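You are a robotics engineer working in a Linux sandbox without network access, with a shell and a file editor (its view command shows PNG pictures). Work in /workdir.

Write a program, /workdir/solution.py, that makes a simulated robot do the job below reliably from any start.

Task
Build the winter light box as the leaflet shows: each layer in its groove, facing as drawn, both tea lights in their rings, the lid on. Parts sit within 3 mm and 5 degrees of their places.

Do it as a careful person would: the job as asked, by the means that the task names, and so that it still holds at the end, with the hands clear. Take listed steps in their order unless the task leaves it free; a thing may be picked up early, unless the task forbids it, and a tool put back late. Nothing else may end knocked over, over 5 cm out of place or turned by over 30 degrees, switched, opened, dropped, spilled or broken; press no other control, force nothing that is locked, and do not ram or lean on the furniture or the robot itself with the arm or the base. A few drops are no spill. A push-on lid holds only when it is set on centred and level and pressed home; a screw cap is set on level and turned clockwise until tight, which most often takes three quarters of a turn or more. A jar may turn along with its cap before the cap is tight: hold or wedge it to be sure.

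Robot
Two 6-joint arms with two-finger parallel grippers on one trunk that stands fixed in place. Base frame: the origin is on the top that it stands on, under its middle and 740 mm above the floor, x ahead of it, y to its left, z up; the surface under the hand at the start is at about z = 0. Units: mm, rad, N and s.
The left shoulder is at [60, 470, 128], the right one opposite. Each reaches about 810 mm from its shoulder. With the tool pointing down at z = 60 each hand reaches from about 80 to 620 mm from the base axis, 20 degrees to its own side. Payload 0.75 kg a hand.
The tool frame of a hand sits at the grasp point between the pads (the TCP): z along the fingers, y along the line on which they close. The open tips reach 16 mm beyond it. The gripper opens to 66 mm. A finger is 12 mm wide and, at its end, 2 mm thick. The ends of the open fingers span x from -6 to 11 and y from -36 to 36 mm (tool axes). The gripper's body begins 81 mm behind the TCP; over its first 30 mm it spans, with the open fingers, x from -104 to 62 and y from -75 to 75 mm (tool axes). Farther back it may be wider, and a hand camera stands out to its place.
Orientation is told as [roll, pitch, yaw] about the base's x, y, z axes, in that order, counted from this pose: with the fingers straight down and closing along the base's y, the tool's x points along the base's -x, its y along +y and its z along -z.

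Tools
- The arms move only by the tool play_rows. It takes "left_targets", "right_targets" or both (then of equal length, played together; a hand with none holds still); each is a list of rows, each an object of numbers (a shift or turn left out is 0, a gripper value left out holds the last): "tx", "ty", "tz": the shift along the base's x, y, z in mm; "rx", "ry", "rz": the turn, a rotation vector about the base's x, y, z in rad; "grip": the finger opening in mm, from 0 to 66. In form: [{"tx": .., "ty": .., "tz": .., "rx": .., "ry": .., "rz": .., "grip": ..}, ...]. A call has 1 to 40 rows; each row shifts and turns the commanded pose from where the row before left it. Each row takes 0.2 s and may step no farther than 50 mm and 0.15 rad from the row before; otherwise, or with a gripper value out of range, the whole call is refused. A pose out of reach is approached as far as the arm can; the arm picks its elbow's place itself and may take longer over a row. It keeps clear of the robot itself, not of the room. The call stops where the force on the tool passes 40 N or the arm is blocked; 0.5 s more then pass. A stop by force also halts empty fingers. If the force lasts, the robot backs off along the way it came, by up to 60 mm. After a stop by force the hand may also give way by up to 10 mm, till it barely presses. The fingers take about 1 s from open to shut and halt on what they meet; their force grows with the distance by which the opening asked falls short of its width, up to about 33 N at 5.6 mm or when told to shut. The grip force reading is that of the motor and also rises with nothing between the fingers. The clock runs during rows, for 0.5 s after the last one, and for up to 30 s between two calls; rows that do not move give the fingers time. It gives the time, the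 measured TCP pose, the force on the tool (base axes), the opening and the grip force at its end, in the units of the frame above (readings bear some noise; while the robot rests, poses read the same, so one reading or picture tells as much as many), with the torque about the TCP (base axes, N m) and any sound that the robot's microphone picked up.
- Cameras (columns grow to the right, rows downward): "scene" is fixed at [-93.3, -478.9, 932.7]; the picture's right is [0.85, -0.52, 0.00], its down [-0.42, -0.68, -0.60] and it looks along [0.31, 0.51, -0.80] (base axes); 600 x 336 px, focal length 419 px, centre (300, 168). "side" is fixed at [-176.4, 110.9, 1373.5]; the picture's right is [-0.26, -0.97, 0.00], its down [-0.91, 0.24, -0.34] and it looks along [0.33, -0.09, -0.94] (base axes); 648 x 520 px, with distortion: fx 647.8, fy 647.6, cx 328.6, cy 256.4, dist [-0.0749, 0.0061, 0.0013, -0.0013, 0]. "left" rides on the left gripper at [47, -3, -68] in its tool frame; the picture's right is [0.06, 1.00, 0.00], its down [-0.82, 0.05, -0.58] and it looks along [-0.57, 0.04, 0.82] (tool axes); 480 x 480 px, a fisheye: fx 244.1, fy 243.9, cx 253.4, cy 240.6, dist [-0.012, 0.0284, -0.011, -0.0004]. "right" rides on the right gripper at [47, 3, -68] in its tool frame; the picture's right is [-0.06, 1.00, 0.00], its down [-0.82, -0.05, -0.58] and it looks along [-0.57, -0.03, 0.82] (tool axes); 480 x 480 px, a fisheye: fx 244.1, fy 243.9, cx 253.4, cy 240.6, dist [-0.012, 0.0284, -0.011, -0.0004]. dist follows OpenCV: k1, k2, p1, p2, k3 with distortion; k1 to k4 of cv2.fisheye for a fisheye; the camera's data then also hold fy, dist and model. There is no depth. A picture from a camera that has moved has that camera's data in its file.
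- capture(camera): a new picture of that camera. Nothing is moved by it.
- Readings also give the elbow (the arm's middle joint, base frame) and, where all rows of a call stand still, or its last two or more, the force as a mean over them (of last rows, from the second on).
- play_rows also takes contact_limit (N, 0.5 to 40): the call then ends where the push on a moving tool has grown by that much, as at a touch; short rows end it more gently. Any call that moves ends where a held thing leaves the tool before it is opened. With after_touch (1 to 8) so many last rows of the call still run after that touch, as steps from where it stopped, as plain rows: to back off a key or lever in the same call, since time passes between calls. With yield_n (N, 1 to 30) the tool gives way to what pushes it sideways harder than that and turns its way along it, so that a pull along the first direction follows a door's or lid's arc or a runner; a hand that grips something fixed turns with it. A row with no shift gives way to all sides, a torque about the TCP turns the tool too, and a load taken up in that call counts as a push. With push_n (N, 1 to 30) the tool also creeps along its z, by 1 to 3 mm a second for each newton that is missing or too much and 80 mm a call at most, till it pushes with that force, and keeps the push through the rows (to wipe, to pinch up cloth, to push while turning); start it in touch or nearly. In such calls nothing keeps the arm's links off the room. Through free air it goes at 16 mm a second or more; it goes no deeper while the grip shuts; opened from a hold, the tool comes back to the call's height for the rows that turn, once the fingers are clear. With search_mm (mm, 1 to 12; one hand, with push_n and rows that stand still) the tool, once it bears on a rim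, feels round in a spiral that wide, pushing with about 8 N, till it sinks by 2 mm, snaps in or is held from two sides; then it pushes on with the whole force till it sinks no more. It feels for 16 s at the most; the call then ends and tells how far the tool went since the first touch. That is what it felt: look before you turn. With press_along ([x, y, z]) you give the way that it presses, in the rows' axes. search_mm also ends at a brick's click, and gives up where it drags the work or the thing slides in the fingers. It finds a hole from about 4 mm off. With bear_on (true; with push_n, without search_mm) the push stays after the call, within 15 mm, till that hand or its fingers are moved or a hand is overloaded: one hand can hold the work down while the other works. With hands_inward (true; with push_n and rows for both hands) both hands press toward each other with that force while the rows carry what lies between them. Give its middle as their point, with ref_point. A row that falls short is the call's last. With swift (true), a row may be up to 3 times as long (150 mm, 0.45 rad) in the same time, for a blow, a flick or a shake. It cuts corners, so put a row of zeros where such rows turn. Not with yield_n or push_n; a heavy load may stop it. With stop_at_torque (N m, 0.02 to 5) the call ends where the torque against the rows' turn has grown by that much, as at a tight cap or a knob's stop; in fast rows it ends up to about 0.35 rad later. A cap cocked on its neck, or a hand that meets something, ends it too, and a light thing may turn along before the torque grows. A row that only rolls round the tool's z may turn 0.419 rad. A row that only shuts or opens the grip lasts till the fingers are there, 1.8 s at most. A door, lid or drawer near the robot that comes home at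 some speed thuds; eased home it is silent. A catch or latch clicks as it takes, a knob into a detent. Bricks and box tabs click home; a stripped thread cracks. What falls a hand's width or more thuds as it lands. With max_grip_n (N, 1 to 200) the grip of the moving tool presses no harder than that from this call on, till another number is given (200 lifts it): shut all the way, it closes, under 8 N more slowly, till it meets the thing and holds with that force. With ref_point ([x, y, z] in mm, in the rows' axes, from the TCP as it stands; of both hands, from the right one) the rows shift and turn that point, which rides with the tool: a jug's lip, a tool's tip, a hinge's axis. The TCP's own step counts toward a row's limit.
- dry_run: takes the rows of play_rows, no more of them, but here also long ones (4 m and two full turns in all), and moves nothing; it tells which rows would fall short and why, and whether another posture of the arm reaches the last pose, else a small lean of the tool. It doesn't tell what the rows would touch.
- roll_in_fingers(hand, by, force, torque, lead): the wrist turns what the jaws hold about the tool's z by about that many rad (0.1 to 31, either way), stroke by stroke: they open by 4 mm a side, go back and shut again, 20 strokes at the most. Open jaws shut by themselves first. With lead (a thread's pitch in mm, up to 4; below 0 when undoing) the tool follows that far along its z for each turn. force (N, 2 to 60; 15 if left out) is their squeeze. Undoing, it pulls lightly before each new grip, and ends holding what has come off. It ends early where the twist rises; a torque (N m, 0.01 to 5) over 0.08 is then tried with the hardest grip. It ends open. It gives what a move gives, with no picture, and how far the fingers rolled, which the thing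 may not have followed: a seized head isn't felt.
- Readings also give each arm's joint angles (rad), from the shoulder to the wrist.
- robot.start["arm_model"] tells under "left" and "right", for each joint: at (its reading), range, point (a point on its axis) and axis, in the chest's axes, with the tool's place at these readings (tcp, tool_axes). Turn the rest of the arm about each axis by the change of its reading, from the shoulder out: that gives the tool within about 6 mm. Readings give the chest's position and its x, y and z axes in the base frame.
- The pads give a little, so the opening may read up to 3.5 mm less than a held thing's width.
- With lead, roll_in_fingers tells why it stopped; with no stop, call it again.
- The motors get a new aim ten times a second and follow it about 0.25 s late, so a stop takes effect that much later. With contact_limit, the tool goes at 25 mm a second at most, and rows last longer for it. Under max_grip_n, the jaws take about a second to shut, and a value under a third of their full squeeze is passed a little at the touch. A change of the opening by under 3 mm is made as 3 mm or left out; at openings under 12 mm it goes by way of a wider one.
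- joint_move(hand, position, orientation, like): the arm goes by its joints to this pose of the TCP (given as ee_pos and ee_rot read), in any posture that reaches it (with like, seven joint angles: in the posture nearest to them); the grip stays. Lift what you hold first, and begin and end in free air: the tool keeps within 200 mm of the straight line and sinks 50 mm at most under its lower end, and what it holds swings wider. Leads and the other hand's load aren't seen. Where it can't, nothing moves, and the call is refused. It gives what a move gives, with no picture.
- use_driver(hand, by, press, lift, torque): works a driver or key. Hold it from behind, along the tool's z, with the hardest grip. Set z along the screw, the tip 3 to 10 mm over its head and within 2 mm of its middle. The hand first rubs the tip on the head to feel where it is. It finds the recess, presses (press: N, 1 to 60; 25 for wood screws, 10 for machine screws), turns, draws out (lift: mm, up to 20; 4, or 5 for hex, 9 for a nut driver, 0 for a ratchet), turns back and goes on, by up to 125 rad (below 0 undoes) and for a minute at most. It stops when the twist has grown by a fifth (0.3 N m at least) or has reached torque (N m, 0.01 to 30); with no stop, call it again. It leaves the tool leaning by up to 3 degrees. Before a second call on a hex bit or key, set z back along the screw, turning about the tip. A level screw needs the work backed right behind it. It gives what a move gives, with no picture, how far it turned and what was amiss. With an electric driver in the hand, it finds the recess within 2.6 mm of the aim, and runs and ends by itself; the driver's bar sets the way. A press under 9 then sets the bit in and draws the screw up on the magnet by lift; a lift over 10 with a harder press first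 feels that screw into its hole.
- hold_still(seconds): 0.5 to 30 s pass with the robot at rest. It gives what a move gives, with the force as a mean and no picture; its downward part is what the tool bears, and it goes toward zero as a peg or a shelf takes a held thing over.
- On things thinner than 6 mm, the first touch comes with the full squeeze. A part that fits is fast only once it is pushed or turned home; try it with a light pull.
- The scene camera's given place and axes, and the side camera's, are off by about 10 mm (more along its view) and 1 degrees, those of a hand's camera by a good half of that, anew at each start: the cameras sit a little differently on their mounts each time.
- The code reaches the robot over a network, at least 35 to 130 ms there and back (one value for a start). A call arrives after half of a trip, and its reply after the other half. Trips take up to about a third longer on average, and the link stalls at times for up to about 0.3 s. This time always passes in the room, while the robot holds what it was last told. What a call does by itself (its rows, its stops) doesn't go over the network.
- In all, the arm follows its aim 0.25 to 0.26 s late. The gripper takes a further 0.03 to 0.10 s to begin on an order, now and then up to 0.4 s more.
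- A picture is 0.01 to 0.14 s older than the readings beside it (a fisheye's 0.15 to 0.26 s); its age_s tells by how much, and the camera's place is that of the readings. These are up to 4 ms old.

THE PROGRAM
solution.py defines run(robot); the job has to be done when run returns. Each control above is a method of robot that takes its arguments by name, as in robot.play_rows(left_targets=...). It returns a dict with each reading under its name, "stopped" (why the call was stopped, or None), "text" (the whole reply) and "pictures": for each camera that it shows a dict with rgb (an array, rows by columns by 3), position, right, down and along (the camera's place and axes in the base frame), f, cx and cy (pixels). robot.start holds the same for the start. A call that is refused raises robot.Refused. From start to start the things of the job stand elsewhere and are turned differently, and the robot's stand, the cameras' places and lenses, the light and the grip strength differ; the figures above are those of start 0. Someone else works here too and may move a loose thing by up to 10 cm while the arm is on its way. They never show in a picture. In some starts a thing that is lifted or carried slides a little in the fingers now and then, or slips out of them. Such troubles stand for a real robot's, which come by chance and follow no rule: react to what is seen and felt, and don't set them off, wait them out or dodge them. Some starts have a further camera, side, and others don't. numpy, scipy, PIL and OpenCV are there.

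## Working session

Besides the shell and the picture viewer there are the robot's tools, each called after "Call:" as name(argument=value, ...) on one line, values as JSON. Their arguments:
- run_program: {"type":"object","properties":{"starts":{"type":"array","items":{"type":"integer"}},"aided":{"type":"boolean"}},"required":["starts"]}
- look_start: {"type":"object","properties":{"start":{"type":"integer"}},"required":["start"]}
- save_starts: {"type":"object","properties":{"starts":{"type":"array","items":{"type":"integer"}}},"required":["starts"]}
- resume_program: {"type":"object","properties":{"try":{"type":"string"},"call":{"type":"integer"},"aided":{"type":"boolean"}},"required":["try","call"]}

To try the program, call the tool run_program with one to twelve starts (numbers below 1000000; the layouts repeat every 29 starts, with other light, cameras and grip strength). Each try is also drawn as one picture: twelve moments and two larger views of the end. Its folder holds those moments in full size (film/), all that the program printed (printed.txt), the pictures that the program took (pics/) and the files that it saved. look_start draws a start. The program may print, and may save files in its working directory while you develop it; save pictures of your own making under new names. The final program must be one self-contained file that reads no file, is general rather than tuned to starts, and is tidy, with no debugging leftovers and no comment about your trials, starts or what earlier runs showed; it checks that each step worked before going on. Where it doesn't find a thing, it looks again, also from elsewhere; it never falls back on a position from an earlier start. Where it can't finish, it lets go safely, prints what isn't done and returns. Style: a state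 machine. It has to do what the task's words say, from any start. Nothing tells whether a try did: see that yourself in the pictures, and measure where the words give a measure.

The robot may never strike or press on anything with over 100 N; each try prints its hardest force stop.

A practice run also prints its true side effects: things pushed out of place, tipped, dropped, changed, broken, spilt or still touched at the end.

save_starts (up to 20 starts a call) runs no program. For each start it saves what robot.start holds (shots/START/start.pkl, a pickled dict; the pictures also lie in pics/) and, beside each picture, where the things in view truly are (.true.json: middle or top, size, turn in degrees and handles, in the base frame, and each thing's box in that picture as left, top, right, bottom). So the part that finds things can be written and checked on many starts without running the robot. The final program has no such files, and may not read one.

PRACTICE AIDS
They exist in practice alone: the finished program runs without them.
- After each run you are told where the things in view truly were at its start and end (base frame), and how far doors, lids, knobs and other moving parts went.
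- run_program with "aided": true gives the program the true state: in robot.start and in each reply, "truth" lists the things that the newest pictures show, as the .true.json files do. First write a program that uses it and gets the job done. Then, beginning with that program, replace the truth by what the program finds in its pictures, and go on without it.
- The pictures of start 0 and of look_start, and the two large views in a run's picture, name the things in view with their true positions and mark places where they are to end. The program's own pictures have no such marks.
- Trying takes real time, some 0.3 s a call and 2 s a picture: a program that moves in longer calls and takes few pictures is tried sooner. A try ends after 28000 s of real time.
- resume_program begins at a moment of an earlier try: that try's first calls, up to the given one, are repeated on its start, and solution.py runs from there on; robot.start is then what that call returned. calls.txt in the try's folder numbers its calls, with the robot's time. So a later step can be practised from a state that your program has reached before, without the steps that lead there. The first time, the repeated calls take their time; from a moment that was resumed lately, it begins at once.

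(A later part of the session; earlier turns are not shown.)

```bash
cd /workdir && cat src/75_plan.py src/80_machine.py devtail.py
```

```text
# ---------------------------------------------------------------------------
# Choosing grasps, routes and places to watch from
# ---------------------------------------------------------------------------
class Obstacles:
    """All that one arm has to keep clear of."""

    def __init__(self, scene, arm, ignore=None, extra=()):
        other = scene.other(arm)
        nodes = [scene.trunk, other.hand] + other.links() + list(extra)
        nodes += [t for t in scene.things() if t is not ignore and t is not arm.held]
        nodes += [scene.leaflet] if scene.things() else []
        fingers = np.vstack(finger_hulls(other.opening))
        nodes.append(Node(other.hand.T, shape=boxes_shape((fingers.min(0), fingers.max(0)))))
        into = np.array([inverse(n.world) for n in nodes for _ in n.shape.boxes])
        boxes = np.vstack([n.shape.boxes for n in nodes])
        self.axes = into[:, :3, :3].reshape(-1, 3).T
        self.shift = (into[:, :3, 3] - boxes.mean(1)).ravel()
        self.half = (boxes[:, 1] - boxes[:, 0]) / 2
        self.arm = arm

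    def distances(self, points):
        gaps = np.abs(points @ self.axes + self.shift).reshape(len(points), -1, 3) - self.half
        return np.linalg.norm(np.maximum(gaps, 0), axis=2).min(1)

    def body(self, opening):
        """Points on the hand and on what it holds, in the tool's axes."""
        held = self.arm.held
        return np.vstack([HAND.points, *finger_hulls(opening)] + ([apply(held.T, held.shape.points[::4])] if held else []))

    def clearance(self, posture, tool, body):
        hand = apply(tool, body)
        forearm = np.linspace(posture.joints[2], posture.joints[4], 9)
        distances = self.distances(np.vstack([forearm, hand]))
        above_table = np.minimum(hand[:len(HAND.points), 2].min() - BOARD_TOP, hand[:, 2].min() + 12)
        return min(distances[:9].min() - 40, distances[9:].min(), above_table)

    def cost(self, tools, body):
        """How awkward these poses of the tool are; infinite if one is out of reach or too tight."""
        total = 0.0
        for tool in tools:
            q = self.arm.joints_for(tool, 0.06)
            if q is None or q[4] < 0.3:
                return math.inf
            clearance = self.clearance(Posture(self.arm.side, q), tool, body)
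            if clearance < 1.0:
                return math.inf
            total += (40 / min(clearance, 22) + 10 * max(0.0, 0.95 - q[2]) + 10 * max(0.0, q[2] - 2.7)
                      + 0.7 * abs(q[3]) + 0.4 * abs(q[5]))
        return total / len(tools)


class Plan:
    """Which arm takes a part, where it holds it, and the seat (in `frame`) that it brings it to."""

    def __init__(self, cost, arm=None, grasp=None, seat=None, frame=None):
        self.cost, self.arm, self.grasp, self.seat, self.frame = cost, arm, grasp, seat, frame


class Planner:
    def __init__(self, scene):
        self.scene = scene

    def transfer(self, arm, part, start, seats, frame):
        """The best plan for this arm to bring the part from `start` to one of the seats."""
        obstacles = Obstacles(self.scene, arm, part)
        open_body, shut_body = obstacles.body(part.open_width), obstacles.body(part.release_width - 4)
        entry = part.way_in(arm.side)[0].T
        known, best = {}, Plan(math.inf)
        picks = [(penalty + obstacles.cost([start @ grasp, raised(start @ grasp, part.lift)], open_body), grasp)
                 for grasp, penalty in part.grasps(arm.side)]
        for pick_cost, grasp in sorted(picks, key=lambda pick: pick[0]):
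            if pick_cost >= best.cost:
                break
            for seat in [seat @ flat_pose(0, 0, math.radians(yaw)) for seat in seats for yaw in part.turns()]:
                tools = [frame.world @ seat @ way @ grasp for way in (np.eye(4), entry)]
                key = np.rint(tools[0] * 50).astype(int).tobytes()
                if key not in known:
                    known[key] = obstacles.cost(tools, shut_body)
                if pick_cost + known[key] < best.cost:
                    best = Plan(pick_cost + known[key], arm, grasp, seat, frame)
        return best

    def plan(self, part, seats):
        scene = self.scene
        best = min((self.transfer(arm, part, part.world, seats, scene.case) for arm in scene.arms), key=lambda p: p.cost)
        if best.arm is None:
            raise Setback(f"no way to take the {part.name} to its place")
        return best

    def travel(self, arm, tool):
        """Brings the tool to a pose by the clearest of a few routes, lower or higher."""
        goal = arm.joints_for(tool)
        if goal is None:
            raise Setback(f"the {arm.name} arm cannot reach there")
        obstacles = Obstacles(self.scene, arm)
        body = obstacles.body(arm.opening)

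        def above(q, height):
            higher = joints_for(arm.side, raised(Posture(arm.side, q).tool, height), 0.08)
            return q - np.array([0, height / 450, 0, 0, 0, 0]) if higher is None else higher

        def leg_cost(a, b):
            count = math.ceil(np.abs((b - a) * (500, 500, 400, 250, 250, 120)).max() / 18 + 1e-6)
            postures = [Posture(arm.side, q) for q in np.linspace(a, b, count + 1)[1:]]
            clearances = np.array([obstacles.clearance(p, arm.tool_at(p), body) for p in postures])
            return count + (np.maximum(30 - clearances, 0) ** 2).sum() / 10 + 1e4 * (clearances < 1).sum()

        start, heights = arm.posture.q, (0, 50, 110, 180)
        ups = [(above(start, h), leg_cost(start, above(start, h))) for h in heights]
        downs = [(above(goal, h), leg_cost(above(goal, h), goal)) for h in heights]
        best = math.inf, None
        for (up, up_cost), (down, down_cost) in sorted([(u, d) for u in ups for d in downs], key=lambda r: r[0][1] + r[1][1]):
            if up_cost + down_cost < best[0]:
                best = min(best, (up_cost + down_cost + leg_cost(up, down), (up, down, goal)), key=lambda r: r[0])
        if best[0] >= 1e4:
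            raise Setback(f"no clear route for the {arm.name} arm")
        for q in best[1]:
            if np.abs(q - start).max() > 0.005:
                arm.swing(q, BRISK)
                start = q

    def park(self, arm):
        rest = pose((290, 430 * arm.side, 270), tool_axes(0, 0))
        if effort(arm.hand.T, rest) > 40:
            self.travel(arm, rest)

    def watch_pose(self, watcher, worker, part, last_tool):
        """The pose from which the watcher's camera adds most to what the worker's own camera tells."""
        scene = self.scene
        obstacles = Obstacles(scene, watcher, extra=[Node(last_tool, shape=HAND)])
        body = obstacles.body(WIDE_OPEN)
        focus = apply(part.world, part.marks).mean(0) - 15 * Z
        thing = Node(part.world, shape=part.shape)

        def information(arm, tool):
            eye = Node(tool @ arm.mount, picture=arm.lens)
            others = [n for n in scene.blockers(arm.hand) if n is not part] + [thing]
            total = block_diag(np.linalg.inv(spread(3, 0.5)), np.zeros((6, 6)))
            for seen in (thing, scene.case):
                _, normal, J = Sighting(eye, seen, others).linearise([eye, thing])
                rows = np.einsum("ni,nij->nj", normal, J)
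                total += rows.T @ rows / 4
            return total[6:, 6:] - total[6:, :6] @ np.linalg.solve(total[:6, :6], total[:6, 6:])

        known = information(worker, worker.hand.T) / 4 + np.linalg.inv(part.doubt)
        slopes = point_slopes(thing, apply(thing.T, part.marks))
        best = math.inf, None
        for yaw in range(-180, 180, 20):
            for tilt, distance in ((t, d) for t in (25, 40, 55) for d in (170, 215, 265)):
                axes = tool_axes(yaw, tilt)
                tool = pose(focus - axes @ (watcher.mount[:3, 3] + distance * unit(np.array([-0.12, 0, 1]))), axes)
                q = watcher.joints_for(tool, 0.12)
                if q is None or q[4] < 0.4 or q[2] > 2.7 or obstacles.clearance(Posture(watcher.side, q), tool, body) < 28:
                    continue
                cov = np.linalg.inv(known + information(watcher, tool))
                doubt = np.einsum("nij,jk,nik->", slopes, cov, slopes) * (1 + 0.1 * abs(q[3]) + 0.05 * abs(q[5]))
                best = min(best, (doubt, tool), key=lambda r: r[0])
        return best[1]
# ---------------------------------------------------------------------------
# The state machine
# ---------------------------------------------------------------------------
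class State(Enum):
    SURVEY = auto()
    CHOOSE = auto()
    APPROACH = auto()
    GRASP = auto()
    CARRY = auto()
    INSERT = auto()
    RELEASE = auto()
    CHECK = auto()
    FINISH = auto()
    DONE = auto()


IN_HAND_DOUBT = spread(2.5, 3.0)


class Builder:
    """Takes the parts in the leaflet's order; each state's method returns the next state."""

    def __init__(self, robot):
        self.arms = [Arm(robot, "left"), Arm(robot, "right")]
        self.scene = Scene(self.arms)
        self.planner = Planner(self.scene)
        self.seated = {}
        self.part = self.plan = None
        self.lookers = []

    def run(self):
        state = State.SURVEY
        while state is not State.DONE:
            state = getattr(self, state.name.lower())()

    def survey(self):
        for arm in self.arms:
            self.planner.travel(arm, pose((260, 200 * arm.side, 300), tool_axes(0, 0)))
            arm.find_mount()
        survey_with_truth(self)
        return State.CHOOSE

    def choose(self):
        self.part = next((p for p in self.scene.parts if p not in self.seated), None)
        return State.APPROACH if self.part else State.FINISH

    def free_seats(self):
        return [s for s in self.part.seats() if not any(np.allclose(s[:3, 3], t[:3, 3]) for t in self.seated.values())]

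    def approach(self):
        part = self.part
        self.plan = self.planner.plan(part, self.free_seats())
        arm, grasp = self.plan.arm, self.plan.grasp
        self.planner.park(self.scene.other(arm))
        arm.grip(part.open_width)
        self.planner.travel(arm, raised(part.world @ grasp, part.hover))
        self.scene.look([arm], part, part.doubt)
        arm.glide(raised(part.world @ grasp, 14))
        self.scene.look([arm], part, part.doubt / 4)
        arm.settle(part.world @ grasp, 1.2)
        return State.GRASP

    def grasp(self):
        part, arm = self.part, self.plan.arm
        arm.grip(0)
        part.T, part.parent, arm.held = inverse(arm.hand.T) @ part.world, arm.hand, part
        arm.glide(raised(arm.hand.T, part.lift))
        self.scene.look([arm], part, IN_HAND_DOUBT)
        return State.CARRY

    def tool_for(self, way):
        """The tool's pose that holds the part at this pose relative to its seat."""
        return self.plan.frame.world @ self.plan.seat @ way @ inverse(self.part.T)

    def carry(self):
        part, arm = self.part, self.plan.arm
        watcher = self.scene.other(arm)
        self.planner.travel(arm, self.tool_for(part.way_in(arm.side)[0].T))
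        self.lookers = [arm]
        place = self.planner.watch_pose(watcher, arm, part, self.tool_for(np.eye(4)))
        if place is not None:
            watcher.grip(WIDE_OPEN)
            self.planner.travel(watcher, place)
            self.lookers.append(watcher)
        self.scene.look(self.lookers, part, IN_HAND_DOUBT)
        return State.INSERT

    def miss(self, stage):
        return self.part.miss(self.plan.frame.world @ self.plan.seat @ stage.T)

    def insert(self):
        part, arm = self.part, self.plan.arm
        for stage in part.way_in(arm.side):
            for _ in range(stage.tries):
                if np.all(np.abs(self.miss(stage)) < stage.within):
                    break
                arm.glide(self.tool_for(stage.T), GENTLE)
                self.scene.look(self.lookers, part, IN_HAND_DOUBT / 4)
                report(self, stage)
        return State.RELEASE

    def release(self):
        part, arm = self.part, self.plan.arm
        arm.grip(part.release_width)
        part.T, part.parent, arm.held = self.plan.seat, self.plan.frame, None
        arm.glide(raised(arm.hand.T, 14), GENTLE)
        arm.glide(raised(arm.hand.T, part.hover - 14))
        arm.grip(WIDE_OPEN)
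        return State.CHECK

    def check(self):
        part = self.part
        self.scene.look(self.lookers, part, part.doubt / 2)
        print(part.name, "sits:", part.sits_at(self.plan.frame.world @ self.plan.seat), deg(offset(self.plan.seat, part.T)))
        self.seated[part] = self.plan.seat
        return State.CHOOSE

    def finish(self):
        for arm in self.arms:
            self.planner.park(arm)
        return State.DONE


def run(robot):
    Builder(robot).run()


# ======== development only ========
import pickle, time as _time, traceback
np.set_printoptions(precision=2, suppress=True, linewidth=220)
def deg(d): return np.r_[d[:3], np.degrees(d[3:])]
class Recorder:
    def __init__(s, robot):
        s.r = robot; s.start = robot.start; s.Refused = robot.Refused; s.log = []; s.t = 0
    def __getattr__(s, name):
        def call(**kw):
            o = getattr(s.r, name)(**kw)
            keep = dict(o)
            if o.get('pictures'):
                keep['pictures'] = {c: {**p, 'rgb': cv2.imencode('.png', np.asarray(p['rgb'], np.uint8))[1]} for c, p in o['pictures'].items()}
            s.log.append((name, kw, keep)); s.t = o.get('time_s', s.t)
            for line in o['text'].split('\n'):
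                if line and not line.startswith(('time_s', 'left_', 'right_', 'chest', 'left joints', 'right joints', 'taken')): print('      >>', len(s.log), line[:300])
            return o
        return call
HOOK = [None]
def _wrap_look(f):
    def look(self, arms, part=None, doubt=None, *a, **k):
        t0 = _time.process_time(); before = [a.hand.T for a in arms]; pT = part.T if part else None
        r = f(self, arms, part, doubt, *a, **k)
        n = len(arms[0].robot.log)
        out = f'   look#{n}'
        for arm, e, b in zip(arms, self.eyes, before):
            S = [s for s in self.seen if s.camera is e]
            g = lambda th: '%.2f/%d' % (support(S, th), sum(len(s.hit) for s in S if s.thing in th))
            d = deg(offset(b, arm.hand.T))
            out += f' | {arm.name[0]} d {np.linalg.norm(d[:3]):.1f},{np.linalg.norm(d[3:]):.2f} kit {g([self.kit])} case {g([self.case])} part {g([part])}'
        c = self.case.T
        out += f' | case {c[0,3]:.1f} {c[1,3]:.1f} {math.degrees(yaw_of(c)):.1f}'
        if part and pT is not None and part.T is not None: out += ' dpart ' + str(deg(offset(pT, part.T)).round(1))
        print(out, '%.1fs' % (_time.process_time() - t0))
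        if HOOK[0]: HOOK[0](self, n, part)
        return r
    return look
Scene.look = _wrap_look(Scene.look)
def _wrap_state(name, f):
    def g(self):
        t0 = _time.process_time()
        print(f'== {name} {self.part.name if self.part else ""} call {len(self.arms[0].robot.log)} t={self.arms[0].robot.t} open {[a.opening for a in self.arms]}')
        r = f(self)
        if name == 'approach' and self.plan:
            T = self.plan.frame.world @ self.plan.seat @ self.plan.grasp
            print('   plan', self.plan.arm.name, 'cost %.1f' % self.plan.cost, 'seat', self.plan.seat[:3, 3], 'tool z', T[:3, 2], 'x', T[:3, 0])
        return r
    return g
for _s in State:
    if hasattr(Builder, _s.name.lower()): setattr(Builder, _s.name.lower(), _wrap_state(_s.name.lower(), getattr(Builder, _s.name.lower())))
MOVES = []
def _wrap_follow(f):
    def follow(self, path, pace):
        q0, s0 = self.posture.q, self.slack.copy()
        f(self, path, pace)
        MOVES.append((len(self.robot.log), self.name, pace, q0, np.array(path[-1]), self.posture.q, s0, self.slack.copy(), self.held is not None))
    return follow
Arm.follow = _wrap_follow(Arm.follow)
def report(self, stage):
    m = self.miss(stage)
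    print('      stage z %.1f' % stage.T[2, 3], 'miss', ' '.join(str(r.round(2)) for r in m), 'OK' if np.all(np.abs(m) < stage.within) else '')
def survey_with_truth(b):
    sc = b.scene; robot = b.arms[0].robot
    truth = {(t['name'], tuple(t['centre'])): t for t in robot.start['truth']}
    for c in ('left', 'right'):
        for t in robot.capture(camera=c).get('truth', []): truth[t['name'], tuple(t['centre'])] = t
    truth = list(truth.values()); get = lambda n: [t for t in truth if n in t['name']]
    c = get('grooved')[0]['centre']; sc.kit.T = pose((c[0], c[1], 0))
    def put(p, T): p.parent = sc.kit; p.T = inverse(sc.kit.T) @ T
    for l in sc.layers: put(l, pose(get(l.colour + ' ' + {'red': 'oval'}.get(l.colour, ''))[0]['centre']))
    for l, t in zip(sc.lights, get('tea light')): put(l, pose((*t['centre'][:2], t['centre'][2] - 18.5)))
    t = get('case lid')[0]; put(sc.lid, flat_pose(*t['centre'][:2], math.radians(t['yaw'] + 90), t['centre'][2] - 18))
    sc.look(b.arms)
_run = run
def run(robot):
    rec = Recorder(robot)
    try: _run(rec)
    except Exception: print(traceback.format_exc())
    print('cpu', _time.process_time(), 'calls', len(rec.log))
    if type(robot).__name__ != 'Replay': pickle.dump((robot.start, rec.log), open('log.pkl', 'wb')); pickle.dump(MOVES, open('moves.pkl', 'wb'))
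```

```bash
cd /workdir && cat views.py t10.py replay.py pics.py summ2.py exp2.py; ls runs
```

```text
"""views.pkl: for run 11, every lookout picture with its posture, mount and truth-based fit"""
from dev import *
from replay import load,decode
from summ2 import truth
class Stub:
    def __init__(s,start): s.start=start
def arm_at(start,log,name):
    """yields (arm, n) with the arm set to each lookout"""
    stub=Stub(start);arm=Arm(stub,name)
    idx=[i for i,(n,k,o) in enumerate(log) if n=='capture' and k['camera']==name]
    seq=iter([log[i-1][2] for i in idx[:2]]);caps=iter(idx[:2])
    stub.play_rows=lambda **k: next(seq);stub.capture=lambda **k: decode(log[next(caps)][2])
    arm.find_mount()
    return arm,idx[1:]
def set_truth(sc,s):
    T=truth(s);get=lambda n:[t for t in T if n in t['name']]
    c=get('blue')[0]['centre'];sc.kit.T=pose((c[0]-103,c[1]-200,0))
    def put(p,T): p.parent=sc.kit;p.T=inverse(sc.kit.T)@T
    for l in sc.layers: put(l,pose(get(l.colour+' '+{'red':'oval'}.get(l.colour,''))[0]['centre']))
    for l,t in zip(sc.lights,get('tea light')): put(l,pose((*t['centre'][:2],t['centre'][2]-18.5)))
    t=get('case lid')[0];put(sc.lid,flat_pose(*t['centre'][:2],math.radians(t['yaw']+90),t['centre'][2]-18))
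STARTS=[0,1,3,4,6,7,8,9,11,12,13,15]
if __name__=='__main__':
  out=[]
  for s in STARTS:
    d,start,log=load(f'11/{s}')
    arms,idxs=zip(*[arm_at(start,log,n) for n in ('left','right')])
    sc=Scene(list(arms));set_truth(sc,s)
    for k in range(4):
        for arm,idx in zip(arms,idxs):
            i=idx[k];[a.read(log[i-1][2]) for a in arms];arm.robot.capture=lambda **kw: decode(log[i][2])
            sc.look([arm]);e=sc.eyes[0]
            sup=support(sc.seen,[sc.kit,sc.case])
            def samp(th,pts):
                keep,uv=in_view(e,th,np.array(pts,float),sc.blockers(arm.hand))
                return e.picture.lookup(e.picture.smooth,uv[keep])
            C={'median':np.median(e.picture.smooth[:200][e.picture.usable[:200]>0],0)[None]}
            C['board']=samp(sc.kit,[(x,y,6) for x in (-90,-40,175) for y in range(-300,301,30)])
            C['table']=samp(sc.kit,[(x,y,0) for x in (-130,) for y in range(-300,301,30)]+[(x,y,0) for x in range(-100,180,30) for y in (350,-350)])
            C['wood']=samp(sc.case,[(x,y,13.6) for x in range(-70,80,14) for y in range(-50,51,14)]+[(x,y,z) for x in range(-70,10,14) for y in (-70.3,70.3) for z in range(25,100,14)])
            for l in sc.layers: C[l.colour]=samp(l,[(0,y,46) for y in range(-58,59,4)])
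            C['light']=np.vstack([samp(l,[(12*np.cos(a),12*np.sin(a),17.8) for a in np.arange(12)*np.pi/6]) for l in sc.lights])
            C['lid']=samp(sc.lid,[(x,y,13) for x in (-40,-20,20,40) for y in range(-60,61,20)])
            out.append((s,k,arm.name,sup,C))
    print(s,np.round([o[3] for o in out[-8:]],2))
  pickle.dump(out,open('colours.pkl','wb'))
from views import *
for s in STARTS:
    d,start,log=load(f'11/{s}')
    arms,idxs=zip(*[arm_at(start,log,n) for n in ('left','right')])
    sc=Scene(list(arms));set_truth(sc,s);K=sc.kit.T
    out=''
    for k in range(4):
        for arm,idx in zip(arms,idxs):
            i=idx[k];[a.read(log[i-1][2]) for a in arms];arm.robot.capture=lambda **kw: decode(log[i][2])
            e=arm.eye();t0=time.time();T0=arm.hand.T
            r=[]
            for T in sweep(e,KIT,grid(np.arange(90,451,10),np.arange(-250,251,10),np.radians(np.arange(-30,31,6)),[0]),[],2):
                sc.kit.T=T;arm.hand.T=T0;arm.hand.cov=spread(12,2.5)
                things=[sc.kit,sc.case]+sc.layers
                search(arm.hand,sc.sightings([e],things));refine([arm.hand],sc.sightings([e],things),[T0],(2.5,1.5,1.0));S=sc.sightings([e],things);refine([arm.hand],S,[T0],(1,.7))
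                rel=inverse(T)@arm.hand.T
                r.append('%.2f/%d'%(support(S,things),np.linalg.norm((K@rel)[:3,3]-T0[:3,3])))
                if len(r)==1: r.append('(%d,%d,%d)'%(*(T[:2,3]-K[:2,3]),math.degrees(yaw_of(T))))
            out+=' | '+' '.join(r)
    print(s,out,'%.1fs'%(time.time()-t0))
"""replay.py RUN [own] [show=12,14] : replays the logged replies through the current (or the run's own) solution"""
import sys,glob,pickle,cv2,numpy as np
from mont import mont
def load(run):
    r,_,s=str(run).partition("/");d=glob.glob(f"/workdir/runs/{int(r):03d}_start"+(s or "*"))[0]
    start,log=pickle.load(open(d+'/log.pkl','rb'));return d,start,log
def decode(o):
    o=dict(o)
    if o.get('pictures'): o['pictures']={c:{**p,'rgb':cv2.imdecode(p['rgb'],-1)} for c,p in o['pictures'].items()}
    return o
class End(BaseException): pass
class Replay:
    replay=True
    class Refused(Exception): pass
    def __init__(s,start,log,stop=None): s.start=start;s.log=log;s.i=0;s.stop=stop or len(log)
    def __getattr__(s,name):
        def call(**kw):
            if s.i>=s.stop: raise End()
            n,k,o=s.log[s.i]
            if n!=name or set(k)-{'max_grip_n'}!=set(kw)-{'max_grip_n'} or k.get('camera')!=kw.get('camera'): print('DIVERGED at',s.i,n,list(k),name,list(kw));raise End()
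            s.i+=1;return decode(o)
        return call
def draw(cam,sights,sc=2,crop=None,gain=1.25):
    im=cv2.resize(np.clip(cam.picture.rgb[:,:,::-1]*gain,0,255).astype(np.uint8),None,fx=sc,fy=sc,interpolation=cv2.INTER_CUBIC)
    for s in sights:
        if s.camera is not cam or not len(s.points): continue
        uv,n,_=s.linearise([])
        for (u,v),k in zip((uv+.5)*sc-.5,s.hit): cv2.circle(im,(int(round(u*4)),int(round(v*4))),4,(0,255,0) if k else (255,0,255),-1,cv2.LINE_AA,2)
    if crop: im=im[crop[1]*sc:crop[3]*sc,crop[0]*sc:crop[2]*sc]
    return np.ascontiguousarray(im)
if __name__=='__main__':
    d,start,log=load(sys.argv[1]);opt=dict(a.split('=') for a in sys.argv[2:] if '=' in a)
    G={'__name__':'sol'};f=d+'/solution.py' if 'own' in sys.argv else '/workdir/solution.py'
    exec(compile(open(f).read(),f,'exec'),G)
    show=[int(v) for v in opt.get('show','').split(',') if v];ims=[]
    def hook(sc,n,part):
        if n in show:
            for e in sc.eyes:
                im=draw(e,sc.seen,2,(0,0,480,400));cv2.putText(im,str(n),(10,30),0,1,(0,255,255),2);ims.append(im)
    G['HOOK'][0]=hook
    try: G['run'](Replay(start,log,max(show) if show else int(opt.get('stop',0))))
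    except End: pass
    if ims: mont(ims,2 if len(ims)<=4 else 3,sc=1 if len(ims)<=4 else .66)
"""pics.py RUN n1 n2 ... : raw pictures of these calls (1-based)"""
from replay import *
d,start,log=load(sys.argv[1]);ims=[]
for n in map(int,sys.argv[2:]):
    while log[n-1][0]!='capture': n+=1
    for c,p in decode(log[n-1][2])['pictures'].items():
        im=np.clip(p['rgb'][:,:,::-1]*1.25,0,255).astype(np.uint8).copy();cv2.putText(im,f'{n} {c}',(5,20),0,.6,(0,255,255),2);ims.append(im)
mont(ims,2 if len(ims)<=4 else 3 if len(ims)<=6 else 4,sc=2 if len(ims)<=4 else 1.33 if len(ims)<=6 else 1)
import json,glob,os,pickle
import numpy as np
def truth(s):
    T={}
    for c in ['side','scene','left','right']:
        f=f'shots/{s}/pics/000_{c}.true.json'
        if os.path.exists(f):
            for t in json.load(open(f))['things']:
                T[(t['name'],tuple(t['centre']))]=t
    return list(T.values())
if __name__=='__main__':
  for s in range(0,40):
    T=truth(s)
    st=pickle.load(open(f'shots/{s}/start.pkl','rb'))
    c=[t for t in T if 'blue' in t['name']][0]
    c0=np.array(c['centre'][:2])-[103,200]
    def rel(t): return tuple(int(v) for v in np.array(t['centre'][:2])-c0)
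    if s>=16: print(s,'case',c0,c['yaw'],'L',[(rel(t),t['tilt']) for t in T if 'tea l' in t['name']],'lid',[(rel(t),t['yaw'],t['tilt']) for t in T if 'lid' in t['name']], 'leaf',[(rel(t),t['yaw']) for t in T if 'leaf' in t['name']],'scene',np.round(st['pictures']['scene']['position']),'side',np.round(st['pictures']['side']['position']))
    L=sorted([(t['name'].split()[0],rel(t),int(t['yaw'])) for t in T if 'layer' in t['name']])
    if s==0: L0=L
    elif L!=L0: print('   DIFF',L)
LOOK = [((250, 200, 300), 0), ((200, 250, 290), -90), ((360, 260, 290), -120), ((230, 120, 270), -60)]
def run(robot):
    rec = Recorder(robot)
    b = Builder(rec)
    try:
        for i, ((x, y, z), yaw) in enumerate(LOOK):
            for arm in b.arms:
                if i == 3: b.planner.park(b.scene.other(arm))
                b.planner.travel(arm, pose((x, y * arm.side, z), tool_axes(yaw * arm.side, 0)))
                if i == 0: print(arm.find_mount())
                else: arm.capture()
    except Exception: print(traceback.format_exc())
    pickle.dump((robot.start, rec.log), open('log.pkl', 'wb'))
003_start8
004_start0
005_start0
006_start0
007_start0
008_start0
009_start0
009_start2
009_start5
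010_start0
011_start0
011_start1
011_start11
011_start12
011_start13
011_start15
011_start3
011_start4
011_start6
011_start7
011_start8
011_start9
```

View /workdir/start0/pics/000_side.png

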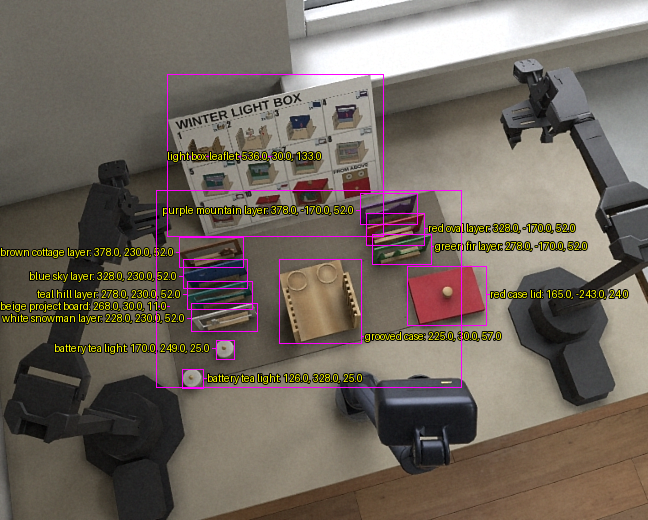

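```bash
cd /workdir && cat dev.py mont.py; ls runs/009_start0 runs/009_start0/film; python pics.py 11/0 5 9 11 13; grep -c . runs/009_start0/printed.txt; head -c 3000 runs/009_start0/calls.txt
```

```text
import glob,pickle,sys,time,json
for _f in sorted(glob.glob('/workdir/src/*.py')): exec(compile(open(_f).read(),_f,'exec'))
from mont import mont
np.set_printoptions(precision=2,suppress=True,linewidth=200)
def draw(cam,sights,sc=2,crop=None,gain=1.2):
    im=cv2.resize(np.clip(cam.picture.rgb[:,:,::-1]*gain,0,255).astype(np.uint8),None,fx=sc,fy=sc,interpolation=cv2.INTER_CUBIC)
    for s in sights:
        if s.camera is not cam or not len(s.points): continue
        uv,n,_=s.linearise([])
        hit=getattr(s,'hit',np.ones(len(uv),bool))
        for (u,v),k in zip((uv+.5)*sc-.5,hit): cv2.circle(im,(int(round(u*4)),int(round(v*4))),4,(0,255,0) if k else (255,0,255),-1,cv2.LINE_AA,2)
    if crop: im=im[crop[1]*sc:crop[3]*sc,crop[0]*sc:crop[2]*sc]
    return im
def deg(d): return np.r_[d[:3],np.degrees(d[3:])]
import cv2,numpy as np,sys
def mont(ims,n,out='view/m.png',sc=1):
    ims=[cv2.resize(i,None,fx=sc,fy=sc,interpolation=cv2.INTER_CUBIC) if sc!=1 else i for i in ims]
    H=max(i.shape[0] for i in ims);W=max(i.shape[1] for i in ims)
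    ims=[cv2.copyMakeBorder(i,0,H-i.shape[0],0,W-i.shape[1],0) for i in ims]
    while len(ims)%n: ims.append(np.zeros_like(ims[0]))
    cv2.imwrite(out,np.vstack([np.hstack(ims[i:i+n]) for i in range(0,len(ims),n)]))
if __name__=='__main__':
    n=int(sys.argv[1]);sc=float(sys.argv[2]);ims=[]
    for f in sys.argv[3:]:
        i=cv2.imread(f);cv2.putText(i,f.split('/')[-1][:-4],(2,12),0,0.4,(0,255,255),1);ims.append(i)
    mont(ims,n,sc=sc)
runs/009_start0:
calls.txt
film
film.png
log.pkl
moves.pkl
pics
printed.txt
solution.py

runs/009_start0/film:
00_0s.png
01_27s.png
02_51s.png
03_75s.png
04_104s.png
05_138s.png
06_164s.png
07_215s.png
08_271s.png
09_337s.png
10_395s.png
11_490s.png
234
1 2.5 s play_rows
2 4.3 s play_rows
3 4.5 s capture
4 6.2 s play_rows
5 6.3 s capture
6 10.8 s play_rows
7 12.8 s play_rows
8 12.9 s capture
9 15.5 s play_rows
10 15.7 s capture
11 16.0 s capture
12 16.1 s capture
13 16.3 s capture
14 16.4 s capture
15 21.7 s play_rows
16 23.1 s play_rows
17 26.9 s play_rows
18 28.9 s play_rows
19 29.1 s capture
20 31.1 s play_rows
21 31.2 s capture
22 33.6 s play_rows
23 35.2 s play_rows
24 37.2 s play_rows
25 37.3 s capture
26 42.0 s play_rows
27 44.1 s play_rows
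28 45.5 s play_rows
29 51.3 s play_rows
30 53.3 s play_rows
31 53.4 s capture
32 53.5 s capture
33 56.4 s play_rows
34 56.5 s capture
35 56.6 s capture
36 58.3 s play_rows
37 58.5 s capture
38 58.6 s capture
39 60.7 s play_rows
40 60.8 s capture
41 60.9 s capture
42 62.7 s play_rows
43 62.8 s capture
44 62.9 s capture
45 64.7 s play_rows
46 64.8 s capture
47 64.9 s capture
48 66.7 s play_rows
49 66.8 s capture
50 66.9 s capture
51 68.7 s play_rows
52 68.8 s capture
53 69.0 s capture
54 70.8 s play_rows
55 70.9 s capture
56 71.1 s capture
57 73.3 s play_rows
58 73.4 s capture
59 73.5 s capture
60 75.5 s play_rows
61 77.7 s play_rows
62 79.5 s play_rows
63 80.9 s play_rows
64 81.0 s capture
65 81.2 s capture
66 84.8 s play_rows
67 90.0 s play_rows
68 91.4 s play_rows
69 93.8 s play_rows
70 97.8 s play_rows
71 99.4 s play_rows
72 99.5 s capture
73 101.5 s play_rows
74 101.6 s capture
75 103.8 s play_rows
76 105.2 s play_rows
77 106.7 s play_rows
78 107.9 s play_rows
79 109.5 s play_rows
80 111.5 s play_rows
81 111.6 s capture
82 114.2 s play_rows
83 121.0 s play_rows
84 122.7 s play_rows
85 124.1 s play_rows
86 130.6 s play_rows
87 132.3 s play_rows
88 132.4 s capture
89 132.7 s capture
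90 135.5 s play_rows
91 135.6 s capture
92 135.8 s capture
93 137.5 s play_rows
94 137.6 s capture
95 137.7 s capture
96 139.9 s play_rows
97 140.0 s capture
98 140.1 s capture
99 142.1 s play_rows
100 144.3 s play_rows
101 146.2 s play_rows
102 147.6 s play_rows
103 147.7 s capture
104 147.8 s capture
105 155.0 s play_rows
106 156.6 s play_rows
107 162.0 s play_rows
108 162.1 s capture
109 163.8 s play_rows
110 163.9 s capture
111 166.2 s play_rows
112 167.6 s play_rows
113 169.2 s play_rows
114 170.4 s play_rows
115 172.0 s play_rows
116 175.7 s play_rows
117 175.8 s capture
118 179.6 s play_rows
119 181.2 s play_rows
120 182.8 s play_rows
121 190.2 s play_rows
122 192.4 s play_rows
123 192.5 s capture
124 192.6 s capture
125 195.2 s play_rows
126 195.3 s capture
127 195.5 s capture
128 197.5 s play_rows
129 197.6 s capture
130 197.8 s capture
131 199.6 s play_rows
132 199.7 s capture
133 199.8 s capture
134 201.7 s play_rows
135 201.8 s capture
136 201.9 s capture
137 204.3 s play_rows
138 204.4 s capture
139 204.6 s capture
140 207.0 s play_rows
141 207.1 s capture
142 207.2 s capture
143 210.4 s play_rows
144 210.5 s capture
145 210.6 s capture
146 214.6 s play_rows
147 214.7 s capture
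148 214.9 s capture
149 218.6 s play_rows
150 218.7 s capture
151 218.8 s capture
1
```

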